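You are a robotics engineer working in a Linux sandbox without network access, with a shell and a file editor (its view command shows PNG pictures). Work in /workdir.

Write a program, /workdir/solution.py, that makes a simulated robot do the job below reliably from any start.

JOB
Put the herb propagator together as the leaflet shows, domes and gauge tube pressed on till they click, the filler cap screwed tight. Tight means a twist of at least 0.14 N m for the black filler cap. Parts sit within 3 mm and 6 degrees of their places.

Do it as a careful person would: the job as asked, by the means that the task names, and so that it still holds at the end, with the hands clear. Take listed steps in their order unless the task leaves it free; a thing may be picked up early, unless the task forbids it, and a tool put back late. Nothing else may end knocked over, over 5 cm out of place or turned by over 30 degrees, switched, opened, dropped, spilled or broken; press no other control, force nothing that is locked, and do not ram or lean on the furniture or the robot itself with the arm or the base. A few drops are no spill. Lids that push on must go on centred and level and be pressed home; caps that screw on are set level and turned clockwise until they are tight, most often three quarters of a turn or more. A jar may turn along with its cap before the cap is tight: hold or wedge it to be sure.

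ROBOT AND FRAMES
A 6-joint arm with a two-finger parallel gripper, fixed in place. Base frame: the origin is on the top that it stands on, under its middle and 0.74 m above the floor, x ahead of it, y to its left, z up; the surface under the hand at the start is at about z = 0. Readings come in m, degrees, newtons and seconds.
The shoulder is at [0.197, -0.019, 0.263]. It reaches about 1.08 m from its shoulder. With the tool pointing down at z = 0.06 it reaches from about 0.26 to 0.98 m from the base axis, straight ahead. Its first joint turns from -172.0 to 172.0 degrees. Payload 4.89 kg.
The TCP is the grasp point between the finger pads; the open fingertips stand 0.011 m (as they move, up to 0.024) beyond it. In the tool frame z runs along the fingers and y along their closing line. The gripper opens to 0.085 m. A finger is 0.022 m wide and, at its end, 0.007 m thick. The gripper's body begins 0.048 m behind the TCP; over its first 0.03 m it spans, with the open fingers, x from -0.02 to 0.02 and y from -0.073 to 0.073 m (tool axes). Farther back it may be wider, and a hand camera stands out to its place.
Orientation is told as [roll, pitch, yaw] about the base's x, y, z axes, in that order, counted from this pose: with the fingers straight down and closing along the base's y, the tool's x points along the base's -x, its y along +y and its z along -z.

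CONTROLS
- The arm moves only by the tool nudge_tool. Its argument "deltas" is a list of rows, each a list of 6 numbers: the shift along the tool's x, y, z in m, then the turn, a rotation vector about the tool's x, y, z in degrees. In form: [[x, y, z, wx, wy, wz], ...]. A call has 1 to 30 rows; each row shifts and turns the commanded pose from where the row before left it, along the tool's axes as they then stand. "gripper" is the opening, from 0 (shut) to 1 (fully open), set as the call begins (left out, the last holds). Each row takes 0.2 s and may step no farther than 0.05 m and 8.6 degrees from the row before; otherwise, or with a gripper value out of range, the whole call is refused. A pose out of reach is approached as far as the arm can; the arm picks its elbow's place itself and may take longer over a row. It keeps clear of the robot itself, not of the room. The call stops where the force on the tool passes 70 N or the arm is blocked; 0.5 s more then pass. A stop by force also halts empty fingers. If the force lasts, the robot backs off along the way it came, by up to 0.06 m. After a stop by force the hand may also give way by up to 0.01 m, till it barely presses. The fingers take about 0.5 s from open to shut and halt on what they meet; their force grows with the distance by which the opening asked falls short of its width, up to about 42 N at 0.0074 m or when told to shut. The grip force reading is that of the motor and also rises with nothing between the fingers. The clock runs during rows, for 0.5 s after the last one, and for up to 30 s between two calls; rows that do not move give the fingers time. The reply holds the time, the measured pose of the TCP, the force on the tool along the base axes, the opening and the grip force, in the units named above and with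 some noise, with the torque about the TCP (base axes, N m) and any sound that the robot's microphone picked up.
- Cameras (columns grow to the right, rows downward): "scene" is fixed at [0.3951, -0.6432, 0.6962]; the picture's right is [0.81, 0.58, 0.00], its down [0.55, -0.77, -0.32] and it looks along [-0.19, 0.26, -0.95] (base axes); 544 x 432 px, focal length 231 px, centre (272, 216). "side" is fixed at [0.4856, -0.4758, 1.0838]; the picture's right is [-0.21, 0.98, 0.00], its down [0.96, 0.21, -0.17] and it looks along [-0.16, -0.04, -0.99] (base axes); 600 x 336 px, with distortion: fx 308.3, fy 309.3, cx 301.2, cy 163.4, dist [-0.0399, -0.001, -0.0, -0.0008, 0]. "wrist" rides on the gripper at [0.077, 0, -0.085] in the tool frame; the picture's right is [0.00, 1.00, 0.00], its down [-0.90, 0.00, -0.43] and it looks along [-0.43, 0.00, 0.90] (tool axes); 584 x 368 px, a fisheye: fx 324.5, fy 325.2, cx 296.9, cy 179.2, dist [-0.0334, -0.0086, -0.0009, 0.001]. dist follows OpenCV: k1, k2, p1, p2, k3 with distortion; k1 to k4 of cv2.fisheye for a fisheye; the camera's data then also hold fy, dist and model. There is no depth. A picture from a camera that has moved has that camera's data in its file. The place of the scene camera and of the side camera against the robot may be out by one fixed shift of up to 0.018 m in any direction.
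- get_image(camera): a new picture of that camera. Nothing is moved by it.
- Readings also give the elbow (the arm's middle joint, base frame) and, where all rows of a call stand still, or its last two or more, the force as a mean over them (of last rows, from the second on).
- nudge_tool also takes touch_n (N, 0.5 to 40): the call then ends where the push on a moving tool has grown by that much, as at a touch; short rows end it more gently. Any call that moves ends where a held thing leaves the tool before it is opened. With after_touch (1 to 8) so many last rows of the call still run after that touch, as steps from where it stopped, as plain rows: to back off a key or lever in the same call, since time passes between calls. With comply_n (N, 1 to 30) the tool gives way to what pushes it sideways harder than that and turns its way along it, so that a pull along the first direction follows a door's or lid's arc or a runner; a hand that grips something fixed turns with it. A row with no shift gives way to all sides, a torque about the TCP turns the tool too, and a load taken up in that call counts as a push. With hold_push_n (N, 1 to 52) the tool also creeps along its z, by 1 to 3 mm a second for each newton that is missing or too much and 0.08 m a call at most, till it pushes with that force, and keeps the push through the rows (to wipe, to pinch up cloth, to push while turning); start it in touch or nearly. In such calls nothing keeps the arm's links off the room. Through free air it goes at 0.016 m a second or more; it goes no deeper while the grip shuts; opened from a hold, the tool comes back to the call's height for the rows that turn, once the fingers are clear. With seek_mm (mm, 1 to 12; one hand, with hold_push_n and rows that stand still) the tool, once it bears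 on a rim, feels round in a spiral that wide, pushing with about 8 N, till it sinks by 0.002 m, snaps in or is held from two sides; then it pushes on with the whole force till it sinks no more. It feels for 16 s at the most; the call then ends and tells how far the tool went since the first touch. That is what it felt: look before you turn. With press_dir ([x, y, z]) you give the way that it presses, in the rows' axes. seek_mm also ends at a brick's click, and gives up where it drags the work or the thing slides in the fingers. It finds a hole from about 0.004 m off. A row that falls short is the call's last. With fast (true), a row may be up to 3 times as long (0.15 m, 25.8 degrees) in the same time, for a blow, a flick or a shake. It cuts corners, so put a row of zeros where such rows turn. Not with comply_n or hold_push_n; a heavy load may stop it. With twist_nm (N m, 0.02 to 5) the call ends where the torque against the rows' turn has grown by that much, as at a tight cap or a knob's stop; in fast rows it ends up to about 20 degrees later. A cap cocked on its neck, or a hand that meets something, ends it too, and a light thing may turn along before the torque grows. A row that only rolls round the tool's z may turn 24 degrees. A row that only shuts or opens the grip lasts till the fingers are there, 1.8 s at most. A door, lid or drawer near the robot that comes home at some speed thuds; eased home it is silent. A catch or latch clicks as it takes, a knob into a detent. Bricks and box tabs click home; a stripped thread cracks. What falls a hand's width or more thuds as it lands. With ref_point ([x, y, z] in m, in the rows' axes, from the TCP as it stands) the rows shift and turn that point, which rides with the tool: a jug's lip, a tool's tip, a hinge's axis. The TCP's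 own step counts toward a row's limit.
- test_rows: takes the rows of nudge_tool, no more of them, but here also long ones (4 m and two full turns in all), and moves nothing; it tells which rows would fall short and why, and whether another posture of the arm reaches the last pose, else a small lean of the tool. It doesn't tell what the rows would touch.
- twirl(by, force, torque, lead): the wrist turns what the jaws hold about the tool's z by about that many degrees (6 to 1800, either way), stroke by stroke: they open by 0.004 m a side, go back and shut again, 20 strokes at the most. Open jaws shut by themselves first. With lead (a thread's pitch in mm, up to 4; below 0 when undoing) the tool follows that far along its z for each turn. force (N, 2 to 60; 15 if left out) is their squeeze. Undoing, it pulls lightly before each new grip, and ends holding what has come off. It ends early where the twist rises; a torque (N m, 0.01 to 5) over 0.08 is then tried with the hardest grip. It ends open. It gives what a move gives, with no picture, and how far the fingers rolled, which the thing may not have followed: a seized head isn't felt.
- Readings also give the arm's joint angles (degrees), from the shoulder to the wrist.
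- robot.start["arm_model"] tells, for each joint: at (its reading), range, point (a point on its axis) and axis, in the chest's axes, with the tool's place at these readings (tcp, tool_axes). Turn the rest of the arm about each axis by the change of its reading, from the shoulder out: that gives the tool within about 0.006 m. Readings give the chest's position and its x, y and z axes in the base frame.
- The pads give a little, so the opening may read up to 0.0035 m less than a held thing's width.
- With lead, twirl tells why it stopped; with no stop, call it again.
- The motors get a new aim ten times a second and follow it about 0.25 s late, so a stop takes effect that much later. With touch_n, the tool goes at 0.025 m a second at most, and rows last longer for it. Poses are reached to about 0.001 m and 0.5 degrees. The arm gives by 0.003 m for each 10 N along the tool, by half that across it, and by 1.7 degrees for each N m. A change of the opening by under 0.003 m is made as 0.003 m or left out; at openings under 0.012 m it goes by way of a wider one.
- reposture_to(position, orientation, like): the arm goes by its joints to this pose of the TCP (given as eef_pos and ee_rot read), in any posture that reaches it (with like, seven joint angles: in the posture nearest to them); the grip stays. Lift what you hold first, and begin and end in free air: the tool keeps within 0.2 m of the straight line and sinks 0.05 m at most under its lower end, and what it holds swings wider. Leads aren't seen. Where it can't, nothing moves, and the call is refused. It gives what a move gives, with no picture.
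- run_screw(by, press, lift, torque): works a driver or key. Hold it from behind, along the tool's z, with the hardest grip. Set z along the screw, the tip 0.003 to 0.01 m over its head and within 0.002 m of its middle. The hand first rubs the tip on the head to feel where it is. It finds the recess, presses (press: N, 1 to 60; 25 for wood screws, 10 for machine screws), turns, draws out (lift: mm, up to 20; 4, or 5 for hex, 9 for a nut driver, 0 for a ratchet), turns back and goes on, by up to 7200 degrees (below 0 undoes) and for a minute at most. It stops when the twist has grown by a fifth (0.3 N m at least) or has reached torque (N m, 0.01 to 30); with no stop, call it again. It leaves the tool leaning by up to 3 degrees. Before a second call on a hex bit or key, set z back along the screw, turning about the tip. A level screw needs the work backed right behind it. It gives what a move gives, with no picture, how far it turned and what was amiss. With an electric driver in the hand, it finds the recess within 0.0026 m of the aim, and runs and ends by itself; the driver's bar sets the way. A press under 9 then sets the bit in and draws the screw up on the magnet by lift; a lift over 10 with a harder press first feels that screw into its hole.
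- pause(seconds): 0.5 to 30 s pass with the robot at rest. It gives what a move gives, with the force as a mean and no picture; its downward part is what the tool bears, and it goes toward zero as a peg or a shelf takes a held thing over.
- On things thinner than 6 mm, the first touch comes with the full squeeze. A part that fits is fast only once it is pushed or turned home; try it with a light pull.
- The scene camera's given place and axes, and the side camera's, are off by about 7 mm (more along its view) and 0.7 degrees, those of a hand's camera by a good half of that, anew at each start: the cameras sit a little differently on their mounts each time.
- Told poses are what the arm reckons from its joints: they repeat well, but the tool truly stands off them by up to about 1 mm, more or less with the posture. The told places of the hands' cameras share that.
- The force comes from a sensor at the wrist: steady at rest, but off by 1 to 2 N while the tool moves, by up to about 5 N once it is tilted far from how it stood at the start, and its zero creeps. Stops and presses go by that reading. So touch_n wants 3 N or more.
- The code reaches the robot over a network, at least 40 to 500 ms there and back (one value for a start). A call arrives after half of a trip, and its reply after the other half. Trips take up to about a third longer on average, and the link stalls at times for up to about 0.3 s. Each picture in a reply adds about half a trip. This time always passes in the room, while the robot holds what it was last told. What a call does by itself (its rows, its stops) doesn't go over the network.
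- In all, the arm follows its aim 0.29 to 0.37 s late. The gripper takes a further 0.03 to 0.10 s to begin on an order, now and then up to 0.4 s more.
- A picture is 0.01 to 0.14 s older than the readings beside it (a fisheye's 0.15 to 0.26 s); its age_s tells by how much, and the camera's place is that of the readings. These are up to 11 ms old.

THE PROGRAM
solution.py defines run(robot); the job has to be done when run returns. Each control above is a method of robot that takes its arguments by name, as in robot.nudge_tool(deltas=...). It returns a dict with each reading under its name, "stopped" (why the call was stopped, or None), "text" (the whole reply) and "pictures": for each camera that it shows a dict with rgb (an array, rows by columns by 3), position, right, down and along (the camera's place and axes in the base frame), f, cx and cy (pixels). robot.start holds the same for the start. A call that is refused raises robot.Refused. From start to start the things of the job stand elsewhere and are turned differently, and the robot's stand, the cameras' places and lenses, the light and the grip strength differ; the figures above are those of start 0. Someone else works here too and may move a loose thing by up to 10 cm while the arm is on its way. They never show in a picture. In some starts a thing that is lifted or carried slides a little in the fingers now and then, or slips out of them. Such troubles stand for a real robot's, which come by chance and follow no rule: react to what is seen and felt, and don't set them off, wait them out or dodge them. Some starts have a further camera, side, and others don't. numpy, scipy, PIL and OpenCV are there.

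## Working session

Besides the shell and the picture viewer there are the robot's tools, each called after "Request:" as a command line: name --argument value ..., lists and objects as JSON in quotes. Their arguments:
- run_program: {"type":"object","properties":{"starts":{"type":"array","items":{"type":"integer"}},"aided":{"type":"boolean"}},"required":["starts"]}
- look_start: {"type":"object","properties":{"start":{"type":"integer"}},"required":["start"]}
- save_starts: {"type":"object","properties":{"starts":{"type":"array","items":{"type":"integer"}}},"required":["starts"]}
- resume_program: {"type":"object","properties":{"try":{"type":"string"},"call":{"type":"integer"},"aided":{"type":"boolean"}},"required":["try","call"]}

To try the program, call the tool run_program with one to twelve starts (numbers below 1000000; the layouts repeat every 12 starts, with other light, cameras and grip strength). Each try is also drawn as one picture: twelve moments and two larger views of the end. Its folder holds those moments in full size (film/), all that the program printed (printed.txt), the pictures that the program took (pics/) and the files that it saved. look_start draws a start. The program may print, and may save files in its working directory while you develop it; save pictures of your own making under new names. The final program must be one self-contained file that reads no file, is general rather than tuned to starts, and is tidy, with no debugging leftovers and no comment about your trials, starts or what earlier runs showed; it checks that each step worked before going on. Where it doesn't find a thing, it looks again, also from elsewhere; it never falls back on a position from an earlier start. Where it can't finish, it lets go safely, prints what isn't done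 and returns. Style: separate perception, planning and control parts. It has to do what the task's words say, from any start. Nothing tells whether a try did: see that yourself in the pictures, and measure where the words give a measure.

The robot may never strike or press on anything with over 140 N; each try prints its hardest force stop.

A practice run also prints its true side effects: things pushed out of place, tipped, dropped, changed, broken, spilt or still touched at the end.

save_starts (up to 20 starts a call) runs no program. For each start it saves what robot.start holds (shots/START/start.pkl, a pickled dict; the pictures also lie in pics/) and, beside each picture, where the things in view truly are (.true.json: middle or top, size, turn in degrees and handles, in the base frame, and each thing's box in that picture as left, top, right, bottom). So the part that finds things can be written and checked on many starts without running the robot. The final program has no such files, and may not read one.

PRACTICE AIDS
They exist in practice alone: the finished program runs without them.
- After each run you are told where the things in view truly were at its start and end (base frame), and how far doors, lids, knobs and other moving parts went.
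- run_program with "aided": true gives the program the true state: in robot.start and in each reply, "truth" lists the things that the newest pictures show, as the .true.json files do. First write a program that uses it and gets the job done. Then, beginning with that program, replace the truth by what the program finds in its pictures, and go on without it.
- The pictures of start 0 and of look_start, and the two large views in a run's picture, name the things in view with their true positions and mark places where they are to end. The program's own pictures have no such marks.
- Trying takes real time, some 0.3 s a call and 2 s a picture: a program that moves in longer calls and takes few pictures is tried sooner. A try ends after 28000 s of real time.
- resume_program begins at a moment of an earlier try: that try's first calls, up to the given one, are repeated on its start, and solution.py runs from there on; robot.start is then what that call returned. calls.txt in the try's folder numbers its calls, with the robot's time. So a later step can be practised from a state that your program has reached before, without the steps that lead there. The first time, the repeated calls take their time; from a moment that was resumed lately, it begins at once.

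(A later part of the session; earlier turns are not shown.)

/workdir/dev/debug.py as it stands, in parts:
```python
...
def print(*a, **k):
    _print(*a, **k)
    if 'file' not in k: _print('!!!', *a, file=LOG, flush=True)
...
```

Request:
run_program --starts '[203,204,205,206,207,208,209,210,211,212,213,214]'

```text
start 203: the program ran to its end; ended at 842 s after 420 calls; force stops 0; side effects: none; picture: runs/066_start203/film.png
truly, at the start (base frame, m): green herb trough middle [0.324, -0.514, 0.035], turned 91.0 degrees; felt wick bar middle [0.046, -0.821, 0.009], turned 180.0 degrees; red float middle [0.413, -0.26, 0.034], turned 14.0 degrees; cream pot deck middle [0.194, -0.532, 0.01], turned 97.0 degrees; orange basil pot middle [0.507, -0.641, 0.033], turned 24.0 degrees; yellow thyme pot middle [0.416, -0.827, 0.033], turned -127.0 degrees; blue mint pot middle [0.243, -0.759, 0.033], turned -128.0 degrees; clear dome middle [0.344, -0.223, 0.031], turned -3.0 degrees; clear dome middle [0.239, -0.294, 0.031], turned -88.0 degrees; clear dome middle [0.337, -0.133, 0.031], turned 143.0 degrees; clear gauge tube middle [0.178, -0.161, 0.013], turned 62.0 degrees; black filler cap middle [0.164, -0.282, 0.008], turned 48.0 degrees
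truly, at the end (base frame, m): green herb trough middle [0.323, -0.514, 0.035], turned 91.0 degrees; felt wick bar middle [0.324, -0.515, 0.015], turned -89.0 degrees; red float middle [0.321, -0.379, 0.04], turned -15.0 degrees; cream pot deck middle [0.324, -0.485, 0.056], turned 91.0 degrees; orange basil pot middle [0.326, -0.585, 0.058], turned 9.0 degrees; yellow thyme pot middle [0.324, -0.514, 0.058], turned -125.0 degrees; blue mint pot middle [0.322, -0.441, 0.058], turned -112.0 degrees; clear dome middle [0.324, -0.514, 0.103], turned -17.0 degrees; clear dome middle [0.326, -0.585, 0.103], turned -82.0 degrees; clear dome middle [0.322, -0.441, 0.103], turned 114.0 degrees; clear gauge tube middle [0.322, -0.378, 0.076], turned 96.0 degrees; black filler cap middle [0.326, -0.654, 0.065], turned -100.0 degrees; herb propagator leaflet middle [-0.061, -0.471, 0.133], turned 92.0 degrees
dome of the orange pot: it is not seen where it was
The propagator is put together.

start 204: the program ran to its end; ended at 859 s after 458 calls; force stops 0; side effects: none; picture: runs/066_start204/film.png
truly, at the start (base frame, m): green herb trough middle [0.264, -0.516, 0.035], turned 87.0 degrees; felt wick bar middle [0.228, -0.814, 0.009], turned 167.0 degrees; red float middle [0.123, -0.383, 0.034], turned 24.0 degrees; cream pot deck middle [0.116, -0.559, 0.01], turned 90.0 degrees; orange basil pot middle [0.008, -0.771, 0.033], turned 15.0 degrees; yellow thyme pot middle [0.285, -0.979, 0.033], turned 28.0 degrees; blue mint pot middle [0.461, -0.504, 0.033], turned -136.0 degrees; clear dome middle [0.194, -0.145, 0.031], turned 65.0 degrees; clear dome middle [0.454, -0.356, 0.031], turned -132.0 degrees; clear dome middle [0.261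, -0.253, 0.031], turned -21.0 degrees; clear gauge tube middle [0.156, -0.321, 0.013], turned 154.0 degrees; black filler cap middle [0.319, -0.159, 0.008], turned 34.0 degrees
truly, at the end (base frame, m): green herb trough middle [0.264, -0.516, 0.035], turned 87.0 degrees; felt wick bar middle [0.264, -0.517, 0.015], turned 87.0 degrees; red float middle [0.27, -0.381, 0.04], turned 37.0 degrees; cream pot deck middle [0.265, -0.488, 0.056], turned 87.0 degrees; orange basil pot middle [0.259, -0.589, 0.058], turned -48.0 degrees; yellow thyme pot middle [0.263, -0.517, 0.058], turned -52.0 degrees; blue mint pot middle [0.268, -0.445, 0.058], turned -155.0 degrees; clear dome middle [0.268, -0.445, 0.103], turned 32.0 degrees; clear dome middle [0.259, -0.589, 0.103], turned -165.0 degrees; clear dome middle [0.263, -0.517, 0.103], turned -25.0 degrees; clear gauge tube middle [0.271, -0.381, 0.076], turned 58.0 degrees; black filler cap middle [0.257, -0.656, 0.065], turned -155.0 degrees; herb propagator leaflet middle [-0.066, -0.505, 0.133], turned 92.0 degrees
yellow pot: the arm stopped on its way (stopped in row 7: the held thing left the tool; the commanded pose is now the measured one)
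The propagator is put together.

start 205: the program ran to its end; ended at 794 s after 405 calls; force stops 0; side effects: none; picture: runs/066_start205/film.png
truly, at the start (base frame, m): green herb trough middle [0.569, -0.219, 0.035], turned 179.0 degrees; felt wick bar middle [0.874, -0.412, 0.009], turned -84.0 degrees; red float middle [0.247, -0.036, 0.034], turned 143.0 degrees; cream pot deck middle [0.594, -0.361, 0.01], turned -9.0 degrees; orange basil pot middle [0.736, 0.019, 0.033], turned 166.0 degrees; yellow thyme pot middle [0.583, -0.036, 0.033], turned 55.0 degrees; blue mint pot middle [0.808, -0.243, 0.033], turned -23.0 degrees; clear dome middle [0.303, -0.215, 0.031], turned 91.0 degrees; clear dome middle [0.204, -0.202, 0.031], turned -34.0 degrees; clear dome middle [0.176, -0.371, 0.031], turned 80.0 degrees; clear gauge tube middle [0.342, -0.333, 0.013], turned -75.0 degrees; black filler cap middle [0.328, -0.137, 0.008], turned -74.0 degrees; herb propagator leaflet middle [0.52, -0.564, 0.133], turned -180.0 degrees
truly, at the end (base frame, m): green herb trough middle [0.569, -0.219, 0.035], turned 179.0 degrees; felt wick bar middle [0.57, -0.219, 0.015], turned -1.0 degrees; red float middle [0.435, -0.217, 0.04], turned -157.0 degrees; cream pot deck middle [0.541, -0.218, 0.056], turned 179.0 degrees; orange basil pot middle [0.642, -0.221, 0.058], turned 150.0 degrees; yellow thyme pot middle [0.57, -0.22, 0.058], turned -57.0 degrees; blue mint pot middle [0.499, -0.218, 0.058], turned -39.0 degrees; clear dome middle [0.642, -0.221, 0.103], turned 120.0 degrees; clear dome middle [0.57, -0.22, 0.103], turned -20.0 degrees; clear dome middle [0.499, -0.218, 0.103], turned 123.0 degrees; clear gauge tube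 middle [0.435, -0.217, 0.076], turned 90.0 degrees; black filler cap middle [0.709, -0.221, 0.065], turned 138.0 degrees; herb propagator leaflet middle [0.52, -0.564, 0.133], turned -180.0 degrees
yellow pot: the arm stopped on its way (stopped in row 5: the held thing left the tool; the commanded pose is now the measured one)
The propagator is put together.

start 206: the program ran to its end; ended at 819 s after 398 calls; force stops 0; side effects: none; picture: runs/066_start206/film.png
truly, at the start (base frame, m): green herb trough middle [0.145, 0.555, 0.035], turned 88.0 degrees; felt wick bar middle [-0.041, 0.275, 0.009], turned 102.0 degrees; red float middle [0.093, 0.773, 0.034], turned 158.0 degrees; cream pot deck middle [0.006, 0.531, 0.01], turned 80.0 degrees; orange basil pot middle [0.183, 0.298, 0.033], turned 104.0 degrees; yellow thyme pot middle [0.247, 0.161, 0.033], turned -100.0 degrees; blue mint pot middle [0.314, 0.408, 0.033], turned 93.0 degrees; clear dome middle [0.012, 0.804, 0.031], turned 168.0 degrees; clear dome middle [0.248, 0.696, 0.031], turned 177.0 degrees; clear dome middle [0.3, 0.601, 0.031], turned 100.0 degrees; clear gauge tube middle [0.092, 0.945, 0.013], turned -1.0 degrees; black filler cap middle [0.277, 0.777, 0.008], turned -114.0 degrees
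truly, at the end (base frame, m): green herb trough middle [0.144, 0.554, 0.035], turned 88.0 degrees; felt wick bar middle [0.145, 0.554, 0.015], turned 89.0 degrees; red float middle [0.149, 0.688, 0.04], turned 170.0 degrees; cream pot deck middle [0.146, 0.583, 0.056], turned 88.0 degrees; orange basil pot middle [0.143, 0.484, 0.058], turned 117.0 degrees; yellow thyme pot middle [0.146, 0.555, 0.058], turned -72.0 degrees; blue mint pot middle [0.148, 0.627, 0.058], turned 121.0 degrees; clear dome middle [0.148, 0.627, 0.103], turned 152.0 degrees; clear dome middle [0.143, 0.484, 0.103], turned 176.0 degrees; clear dome middle [0.146, 0.555, 0.103], turned 114.0 degrees; clear gauge tube middle [0.149, 0.69, 0.076], turned 13.0 degrees; black filler cap middle [0.141, 0.414, 0.065], turned 67.0 degrees; herb propagator leaflet middle [-0.211, 0.619, 0.133], turned 91.0 degrees
wick bar: it is not seen where it was
The propagator is put together.

start 207: the program ran to its end; ended at 818 s after 388 calls; force stops 0; side effects: none; picture: runs/066_start207/film.png
truly, at the start (base frame, m): green herb trough middle [0.394, -0.462, 0.035], turned 172.0 degrees; felt wick bar middle [0.276, -0.853, 0.009], turned -163.0 degrees; red float middle [0.342, -0.167, 0.034], turned -95.0 degrees; cream pot deck middle [0.132, -0.387, 0.01], turned -83.0 degrees; orange basil pot middle [0.154, -0.707, 0.033], turned -4.0 degrees; yellow thyme pot middle [0.375, -0.715, 0.033], turned -101.0 degrees; blue mint pot middle [0.31, -0.604, 0.033], turned 123.0 degrees; clear dome middle [0.3, -0.073, 0.031], turned 144.0 degrees; clear dome middle [0.481, -0.321, 0.031], turned -126.0 degrees; clear dome middle [0.382, -0.306, 0.031], turned 120.0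 degrees; clear gauge tube middle [0.282, -0.183, 0.013], turned -6.0 degrees; black filler cap middle [0.243, -0.323, 0.008], turned 35.0 degrees
truly, at the end (base frame, m): green herb trough middle [0.394, -0.461, 0.035], turned 172.0 degrees; felt wick bar middle [0.394, -0.461, 0.015], turned -7.0 degrees; red float middle [0.261, -0.443, 0.04], turned -132.0 degrees; cream pot deck middle [0.366, -0.457, 0.056], turned 172.0 degrees; orange basil pot middle [0.466, -0.472, 0.058], turned 18.0 degrees; yellow thyme pot middle [0.395, -0.462, 0.058], turned -94.0 degrees; blue mint pot middle [0.324, -0.452, 0.058], turned 129.0 degrees; clear dome middle [0.395, -0.462, 0.103], turned 91.0 degrees; clear dome middle [0.324, -0.452, 0.103], turned -149.0 degrees; clear dome middle [0.466, -0.472, 0.103], turned 111.0 degrees; clear gauge tube middle [0.261, -0.442, 0.076], turned 114.0 degrees; black filler cap middle [0.533, -0.48, 0.065], turned -121.0 degrees; herb propagator leaflet middle [-0.064, -0.47, 0.133], turned 90.0 degrees
The propagator is put together.

start 208: the program ran to its end; ended at 793 s after 462 calls; force stops 0; side effects: none; picture: runs/066_start208/film.png
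truly, at the start (base frame, m): green herb trough middle [0.551, -0.137, 0.035], turned -179.0 degrees; felt wick bar middle [0.86, -0.349, 0.009], turned 143.0 degrees; red float middle [0.282, -0.131, 0.034], turned -116.0 degrees; cream pot deck middle [0.521, -0.258, 0.01], turned 179.0 degrees; orange basil pot middle [0.787, -0.177, 0.033], turned 57.0 degrees; yellow thyme pot middle [0.934, -0.074, 0.033], turned -123.0 degrees; blue mint pot middle [0.642, 0.07, 0.033], turned -4.0 degrees; clear dome middle [0.355, 0.049, 0.031], turned -123.0 degrees; clear dome middle [0.075, -0.251, 0.031], turned 74.0 degrees; clear dome middle [0.571, -0.026, 0.031], turned -86.0 degrees; clear gauge tube middle [0.162, -0.142, 0.013], turned 97.0 degrees; black filler cap middle [0.229, -0.025, 0.008], turned 28.0 degrees
truly, at the end (base frame, m): green herb trough middle [0.551, -0.137, 0.035], turned -179.0 degrees; felt wick bar middle [0.551, -0.137, 0.015], turned -179.0 degrees; red float middle [0.416, -0.139, 0.04], turned -125.0 degrees; cream pot deck middle [0.524, -0.138, 0.056], turned -179.0 degrees; orange basil pot middle [0.625, -0.136, 0.058], turned 58.0 degrees; yellow thyme pot middle [0.553, -0.137, 0.058], turned -153.0 degrees; blue mint pot middle [0.481, -0.139, 0.058], turned -41.0 degrees; clear dome middle [0.553, -0.137, 0.103], turned -137.0 degrees; clear dome middle [0.481, -0.139, 0.103], turned 105.0 degrees; clear dome middle [0.625, -0.136, 0.103], turned -100.0 degrees; clear gauge tube middle [0.417, -0.14, 0.076], turned 32.0 degrees; black filler cap middle [0.691, -0.134, 0.065], turned -133.0 degrees; herb propagator leaflet middle [0.515, -0.437, 0.133], turned 175.0 degrees
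float: the arm stopped on its way (stopped in row 11: the held thing left the tool; the commanded pose is now the measured one)
float: it is not seen where it was
yellow pot: it is not seen where it was
The propagator is put together.

start 209: the program ran to its end; ended at 717 s after 402 calls; force stops 0; side effects: none; picture: runs/066_start209/film.png
truly, at the start (base frame, m): green herb trough middle [0.4, -0.625, 0.035], turned 148.0 degrees; felt wick bar middle [0.058, -0.869, 0.009], turned 38.0 degrees; red float middle [0.348, -0.427, 0.034], turned -82.0 degrees; cream pot deck middle [0.127, -0.522, 0.01], turned -103.0 degrees; orange basil pot middle [0.347, -0.818, 0.033], turned -28.0 degrees; yellow thyme pot middle [0.459, -0.928, 0.033], turned 46.0 degrees; blue mint pot middle [0.247, -0.879, 0.033], turned -38.0 degrees; clear dome middle [0.146, -0.289, 0.031], turned -43.0 degrees; clear dome middle [0.446, -0.415, 0.031], turned -172.0 degrees; clear dome middle [0.429, -0.326, 0.031], turned 107.0 degrees; clear gauge tube middle [0.49, -0.135, 0.013], turned 23.0 degrees; black filler cap middle [0.237, -0.404, 0.008], turned -18.0 degrees; herb propagator leaflet middle [-0.063, -0.483, 0.133], turned 89.0 degrees
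truly, at the end (base frame, m): green herb trough middle [0.4, -0.624, 0.035], turned 148.0 degrees; felt wick bar middle [0.4, -0.624, 0.015], turned 147.0 degrees; red float middle [0.285, -0.552, 0.04], turned -37.0 degrees; cream pot deck middle [0.376, -0.609, 0.056], turned 148.0 degrees; orange basil pot middle [0.461, -0.663, 0.058], turned -15.0 degrees; yellow thyme pot middle [0.4, -0.625, 0.058], turned 45.0 degrees; blue mint pot middle [0.339, -0.587, 0.058], turned -25.0 degrees; clear dome middle [0.339, -0.587, 0.103], turned -16.0 degrees; clear dome middle [0.461, -0.663, 0.103], turned -175.0 degrees; clear dome middle [0.4, -0.625, 0.103], turned 89.0 degrees; clear gauge tube middle [0.285, -0.553, 0.076], turned -78.0 degrees; black filler cap middle [0.518, -0.699, 0.065], turned -169.0 degrees; herb propagator leaflet middle [-0.063, -0.483, 0.133], turned 89.0 degrees
wick bar: it is not seen where it was
The propagator is put together.

start 210: the program ran to its end; ended at 676 s after 359 calls; force stops 0; side effects: none; picture: runs/066_start210/film.png
truly, at the start (base frame, m): green herb trough middle [0.548, -0.108, 0.035], turned -152.0 degrees; felt wick bar middle [0.778, -0.499, 0.009], turned 82.0 degrees; red float middle [0.3, -0.383, 0.034], turned -127.0 degrees; cream pot deck middle [0.572, -0.34, 0.01], turned -170.0 degrees; orange basil pot middle [0.921, -0.357, 0.033], turned 12.0 degrees; yellow thyme pot middle [0.778, -0.105, 0.033], turned 14.0 degrees; blue mint pot middle [0.897, -0.206, 0.033], turned 112.0 degrees; clear dome middle [0.284, -0.104, 0.031], turned 15.0 degrees; clear dome middle [0.24, -0.297, 0.031], turned -153.0 degrees; clear dome middle [0.142, -0.276, 0.031],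 turned -44.0 degrees; clear gauge tube middle [0.38, -0.301, 0.013], turned 74.0 degrees; black filler cap middle [0.201, -0.122, 0.008], turned -73.0 degrees; herb propagator leaflet middle [0.52, -0.563, 0.133], turned -180.0 degrees
truly, at the end (base frame, m): green herb trough middle [0.548, -0.108, 0.035], turned -152.0 degrees; felt wick bar middle [0.549, -0.108, 0.015], turned -152.0 degrees; red float middle [0.427, -0.171, 0.04], turned -115.0 degrees; cream pot deck middle [0.524, -0.122, 0.056], turned -152.0 degrees; orange basil pot middle [0.613, -0.076, 0.058], turned 24.0 degrees; yellow thyme pot middle [0.549, -0.109, 0.058], turned -3.0 degrees; blue mint pot middle [0.486, -0.142, 0.058], turned 110.0 degrees; clear dome middle [0.613, -0.076, 0.103], turned 28.0 degrees; clear dome middle [0.549, -0.109, 0.103], turned -110.0 degrees; clear dome middle [0.486, -0.142, 0.103], turned 29.0 degrees; clear gauge tube middle [0.43, -0.171, 0.076], turned 106.0 degrees; black filler cap middle [0.672, -0.043, 0.065], turned 136.0 degrees; herb propagator leaflet middle [0.52, -0.563, 0.133], turned -180.0 degrees
The propagator is put together.

start 211: the program ran to its end; ended at 765 s after 402 calls; force stops 0; side effects: none; picture: runs/066_start211/film.png
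truly, at the start (base frame, m): green herb trough middle [0.259, -0.523, 0.035], turned 91.0 degrees; felt wick bar middle [0.053, -0.847, 0.009], turned -61.0 degrees; red float middle [0.199, -0.295, 0.034], turned -106.0 degrees; cream pot deck middle [0.139, -0.52, 0.01], turned 90.0 degrees; orange basil pot middle [0.368, -0.585, 0.033], turned 84.0 degrees; yellow thyme pot middle [0.168, -0.86, 0.033], turned 111.0 degrees; blue mint pot middle [0.418, -0.851, 0.033], turned -3.0 degrees; clear dome middle [0.292, -0.247, 0.031], turned -136.0 degrees; clear dome middle [0.184, -0.171, 0.031], turned 118.0 degrees; clear dome middle [0.436, -0.393, 0.031], turned -146.0 degrees; clear gauge tube middle [0.524, -0.407, 0.013], turned -104.0 degrees; black filler cap middle [0.109, -0.306, 0.008], turned 169.0 degrees
truly, at the end (base frame, m): green herb trough middle [0.259, -0.523, 0.035], turned 91.0 degrees; felt wick bar middle [0.26, -0.523, 0.015], turned -89.0 degrees; red float middle [0.256, -0.387, 0.04], turned -105.0 degrees; cream pot deck middle [0.258, -0.496, 0.056], turned 91.0 degrees; orange basil pot middle [0.26, -0.597, 0.058], turned 25.0 degrees; yellow thyme pot middle [0.258, -0.524, 0.058], turned 112.0 degrees; blue mint pot middle [0.258, -0.453, 0.058], turned -17.0 degrees; clear dome middle [0.258, -0.524, 0.103], turned -150.0 degrees; clear dome middle [0.258, -0.453, 0.103], turned 103.0 degrees; clear dome middle [0.26, -0.597, 0.103], turned -175.0 degrees; clear gauge tube middle [0.256, -0.389, 0.076], turned -56.0 degrees; black filler cap middle [0.262, -0.663, 0.065], turned -7.0 degrees; herb propagator leaflet middle [-0.048, -0.51, 0.133], turned 96.0 degrees
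dome of the blue pot: the arm stopped on its way (stopped in row 6: the held thing left the tool; the commanded pose is now the measured one)
The propagator is put together.

start 212: the program ran to its end; ended at 792 s after 440 calls; force stops 0; side effects: none; picture: runs/066_start212/film.png
truly, at the start (base frame, m): green herb trough middle [0.215, -0.536, 0.035], turned 136.0 degrees; felt wick bar middle [0.36, -0.844, 0.009], turned 98.0 degrees; red float middle [0.198, -0.279, 0.034], turned 39.0 degrees; cream pot deck middle [0.102, -0.605, 0.01], turned 129.0 degrees; orange basil pot middle [0.415, -0.456, 0.033], turned -106.0 degrees; yellow thyme pot middle [0.415, -0.723, 0.033], turned -28.0 degrees; blue mint pot middle [0.499, -0.606, 0.033], turned 159.0 degrees; clear dome middle [-0.142, -0.274, 0.031], turned -43.0 degrees; clear dome middle [0.038, -0.346, 0.031], turned -152.0 degrees; clear dome middle [0.296, -0.39, 0.031], turned -135.0 degrees; clear gauge tube middle [-0.053, -0.461, 0.013], turned -92.0 degrees; black filler cap middle [-0.047, -0.316, 0.008], turned 166.0 degrees; herb propagator leaflet middle [-0.082, -0.678, 0.133], turned 132.0 degrees
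truly, at the end (base frame, m): green herb trough middle [0.216, -0.536, 0.035], turned 136.0 degrees; felt wick bar middle [0.216, -0.535, 0.015], turned 136.0 degrees; red float middle [0.118, -0.443, 0.04], turned 86.0 degrees; cream pot deck middle [0.195, -0.517, 0.056], turned 136.0 degrees; orange basil pot middle [0.267, -0.586, 0.058], turned -135.0 degrees; yellow thyme pot middle [0.215, -0.537, 0.058], turned -42.0 degrees; blue mint pot middle [0.164, -0.488, 0.058], turned 130.0 degrees; clear dome middle [0.164, -0.488, 0.103], turned -12.0 degrees; clear dome middle [0.267, -0.586, 0.103], turned -151.0 degrees; clear dome middle [0.215, -0.537, 0.103], turned -149.0 degrees; clear gauge tube middle [0.118, -0.443, 0.076], turned -147.0 degrees; black filler cap middle [0.317, -0.633, 0.065], turned 92.0 degrees; herb propagator leaflet middle [-0.082, -0.678, 0.133], turned 132.0 degrees
The propagator is put together.

start 213: the program ran to its end; ended at 667 s after 376 calls; force stops 0; side effects: none; picture: runs/066_start213/film.png
truly, at the start (base frame, m): green herb trough middle [0.285, -0.52, 0.035], turned 90.0 degrees; felt wick bar middle [0.048, -0.813, 0.009], turned -167.0 degrees; red float middle [0.173, -0.3, 0.034], turned -130.0 degrees; cream pot deck middle [0.163, -0.594, 0.01], turned 91.0 degrees; orange basil pot middle [0.425, -0.513, 0.033], turned 91.0 degrees; yellow thyme pot middle [0.44, -0.632, 0.033], turned -140.0 degrees; blue mint pot middle [0.288, -0.762, 0.033], turned -110.0 degrees; clear dome middle [0.424, -0.278, 0.031], turned 111.0 degrees; clear dome middle [0.143, -0.386, 0.031], turned -14.0 degrees; clear dome middle [0.403, -0.382, 0.031], turned -104.0 degrees; clear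 gauge tube middle [0.257, -0.06, 0.013], turned 94.0 degrees; black filler cap middle [0.303, -0.227, 0.008], turned 175.0 degrees; herb propagator leaflet middle [-0.064, -0.52, 0.133], turned 90.0 degrees
truly, at the end (base frame, m): green herb trough middle [0.285, -0.52, 0.035], turned 90.0 degrees; felt wick bar middle [0.285, -0.521, 0.015], turned -90.0 degrees; red float middle [0.286, -0.385, 0.04], turned -130.0 degrees; cream pot deck middle [0.284, -0.491, 0.056], turned 90.0 degrees; orange basil pot middle [0.284, -0.592, 0.058], turned 75.0 degrees; yellow thyme pot middle [0.285, -0.52, 0.058], turned -140.0 degrees; blue mint pot middle [0.285, -0.448, 0.058], turned -95.0 degrees; clear dome middle [0.285, -0.448, 0.103], turned 95.0 degrees; clear dome middle [0.284, -0.592, 0.103], turned 16.0 degrees; clear dome middle [0.285, -0.52, 0.103], turned -119.0 degrees; clear gauge tube middle [0.284, -0.384, 0.076], turned 92.0 degrees; black filler cap middle [0.285, -0.66, 0.065], turned -18.0 degrees; herb propagator leaflet middle [-0.064, -0.52, 0.133], turned 90.0 degrees
The propagator is put together.

start 214: the program ran to its end; ended at 648 s after 360 calls; force stops 0; side effects: none; picture: runs/066_start214/film.png
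truly, at the start (base frame, m): green herb trough middle [0.385, -0.563, 0.035], turned 20.0 degrees; felt wick bar middle [0.154, -0.771, 0.009], turned 86.0 degrees; red float middle [0.242, -0.28, 0.034], turned -169.0 degrees; cream pot deck middle [0.143, -0.459, 0.01], turned 89.0 degrees; orange basil pot middle [0.282, -0.732, 0.033], turned 152.0 degrees; yellow thyme pot middle [0.32, -0.873, 0.033], turned 3.0 degrees; blue mint pot middle [0.41, -0.753, 0.033], turned -2.0 degrees; clear dome middle [0.199, -0.123, 0.031], turned -135.0 degrees; clear dome middle [0.437, -0.398, 0.031], turned -164.0 degrees; clear dome middle [0.413, -0.083, 0.031], turned 77.0 degrees; clear gauge tube middle [0.362, -0.288, 0.013], turned 179.0 degrees; black filler cap middle [0.288, -0.374, 0.008], turned -149.0 degrees; herb propagator leaflet middle [-0.025, -0.464, 0.133], turned 89.0 degrees
truly, at the end (base frame, m): green herb trough middle [0.385, -0.562, 0.035], turned 20.0 degrees; felt wick bar middle [0.385, -0.562, 0.015], turned 20.0 degrees; red float middle [0.512, -0.517, 0.04], turned -165.0 degrees; cream pot deck middle [0.411, -0.553, 0.056], turned 20.0 degrees; orange basil pot middle [0.316, -0.587, 0.058], turned 157.0 degrees; yellow thyme pot middle [0.385, -0.563, 0.058], turned 8.0 degrees; blue mint pot middle [0.453, -0.539, 0.058], turned 2.0 degrees; clear dome middle [0.453, -0.539, 0.103], turned -115.0 degrees; clear dome middle [0.316, -0.587, 0.103], turned 172.0 degrees; clear dome middle [0.385, -0.563, 0.103], turned 36.0 degrees; clear gauge tube middle [0.512, -0.517, 0.076], turned 111.0 degrees; black filler cap middle [0.253, -0.61, 0.065], turned 21.0 degrees
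The propagator is put together.
```

```bash
cd /workdir; cp solution.py dev/solution_066.py; cp -r src dev/src_066
cat > dev/seats066.py <<'EOF'
import numpy as np, cv2, glob
# start: trough x y h | wick x y h | float | deck x y h | orange yellow blue | tube | cap   (mm, deg)
D={203:"323 -514 91 324 -515 -89 321 -379 324 -485 91 326 -585 324 -514 322 -441 322 -378 326 -654",
204:"264 -516 87 264 -517 87 270 -381 265 -488 87 259 -589 263 -517 268 -445 271 -381 257 -656",
205:"569 -219 179 570 -219 -1 435 -217 541 -218 179 642 -221 570 -220 499 -218 435 -217 709 -221",
206:"144 554 88 145 554 89 149 688 146 583 88 143 484 146 555 148 627 149 690 141 414",
207:"394 -461 172 394 -461 -7 261 -443 366 -457 172 466 -472 395 -462 324 -452 261 -442 533 -480",
208:"551 -137 -179 551 -137 -179 416 -139 524 -138 -179 625 -136 553 -137 481 -139 417 -140 691 -134",
209:"400 -624 148 400 -624 147 285 -552 376 -609 148 461 -663 400 -625 339 -587 285 -553 518 -699",
210:"548 -108 -152 549 -108 -152 427 -171 524 -122 -152 613 -76 549 -109 486 -142 430 -171 672 -43",
211:"259 -523 91 260 -523 -89 256 -387 258 -496 91 260 -597 258 -524 258 -453 256 -389 262 -663",
212:"216 -536 136 216 -535 136 118 -443 195 -517 136 267 -586 215 -537 164 -488 118 -443 317 -633",
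213:"285 -520 90 285 -521 -90 286 -385 284 -491 90 284 -592 285 -520 285 -448 284 -384 285 -660",
214:"385 -562 20 385 -562 20 512 -517 411 -553 20 316 -587 385 -563 453 -539 512 -517 253 -610"}
print('mm from the seat, in the trough frame: wick float deck orange yellow blue tube cap | deg wick deck')
for s,t in D.items():
    v=np.array(t.split(),float); c=v[:2]; u=np.array([np.cos(np.radians(v[2])),np.sin(np.radians(v[2]))])
    P=[v[3:5],v[6:8],v[8:10],v[11:13],v[13:15],v[15:17],v[17:19],v[19:21]]
    print(s,' '.join('%.1f'%np.linalg.norm(p-c-x*u) for p,x in zip(P,(0,135,28.5,-72,0,72,135,-140))),'|',(v[5]-v[2]+90)%180-90,v[10]-v[2])
t=[]
for s in D:
    im=cv2.imread(sorted(glob.glob(f'runs/066_start{s}/pics/*_wrist.png'))[-1]); im=cv2.resize(im,None,fx=.55,fy=.55,interpolation=cv2.INTER_AREA)
    cv2.putText(im,str(s),(4,18),0,.6,(0,255,255),2); t.append(im)
cv2.imwrite('/tmp/ends066.png',np.vstack([np.hstack(t[i:i+4]) for i in (0,4,8)]))
EOF
python3 dev/seats066.py; cmp solution.py runs/066_start214/solution.py && echo same file; grep -nE "open\(|pickle|import os|truth|debug|start [0-9]" solution.py
```

```text
mm from the seat, in the trough frame: wick float deck orange yellow blue tube cap | deg wick deck
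203 1.4 0.4 1.6 2.0 1.0 1.0 1.7 0.6 | 0.0 0.0
204 1.0 1.1 0.7 1.7 1.4 0.9 0.2 0.4 | 0.0 0.0
205 1.0 1.0 0.7 1.3 1.4 2.0 1.0 0.4 | 0.0 0.0
206 1.0 1.0 1.1 2.5 2.2 1.8 1.1 1.9 | 1.0 0.0
207 0.0 1.0 0.2 1.2 1.4 1.7 0.7 0.6 | 1.0 0.0
208 0.0 0.4 1.6 2.0 2.0 2.1 1.2 0.6 | 0.0 0.0
209 0.0 0.7 0.2 0.8 1.0 1.2 0.7 1.1 | -1.0 0.0
210 1.0 1.8 1.3 2.3 1.4 1.6 1.3 0.8 | 0.0 0.0
211 1.0 1.2 1.6 2.0 1.4 2.0 1.2 0.6 | 0.0 0.0
212 1.0 1.2 0.9 0.8 1.4 2.0 1.2 0.4 | 0.0 0.0
213 1.0 1.0 1.1 1.0 0.0 0.0 1.4 0.0 | 0.0 0.0
214 0.0 1.2 1.1 1.4 1.0 1.7 1.2 0.5 | 0.0 0.0
same file
```

View /tmp/ends066.png

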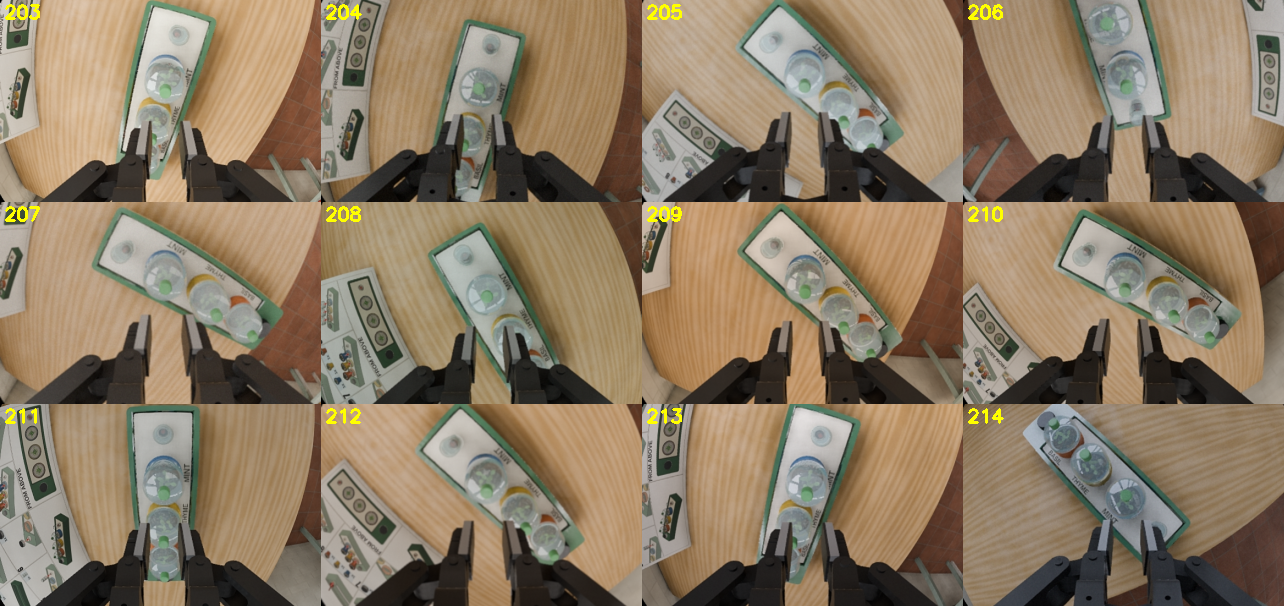

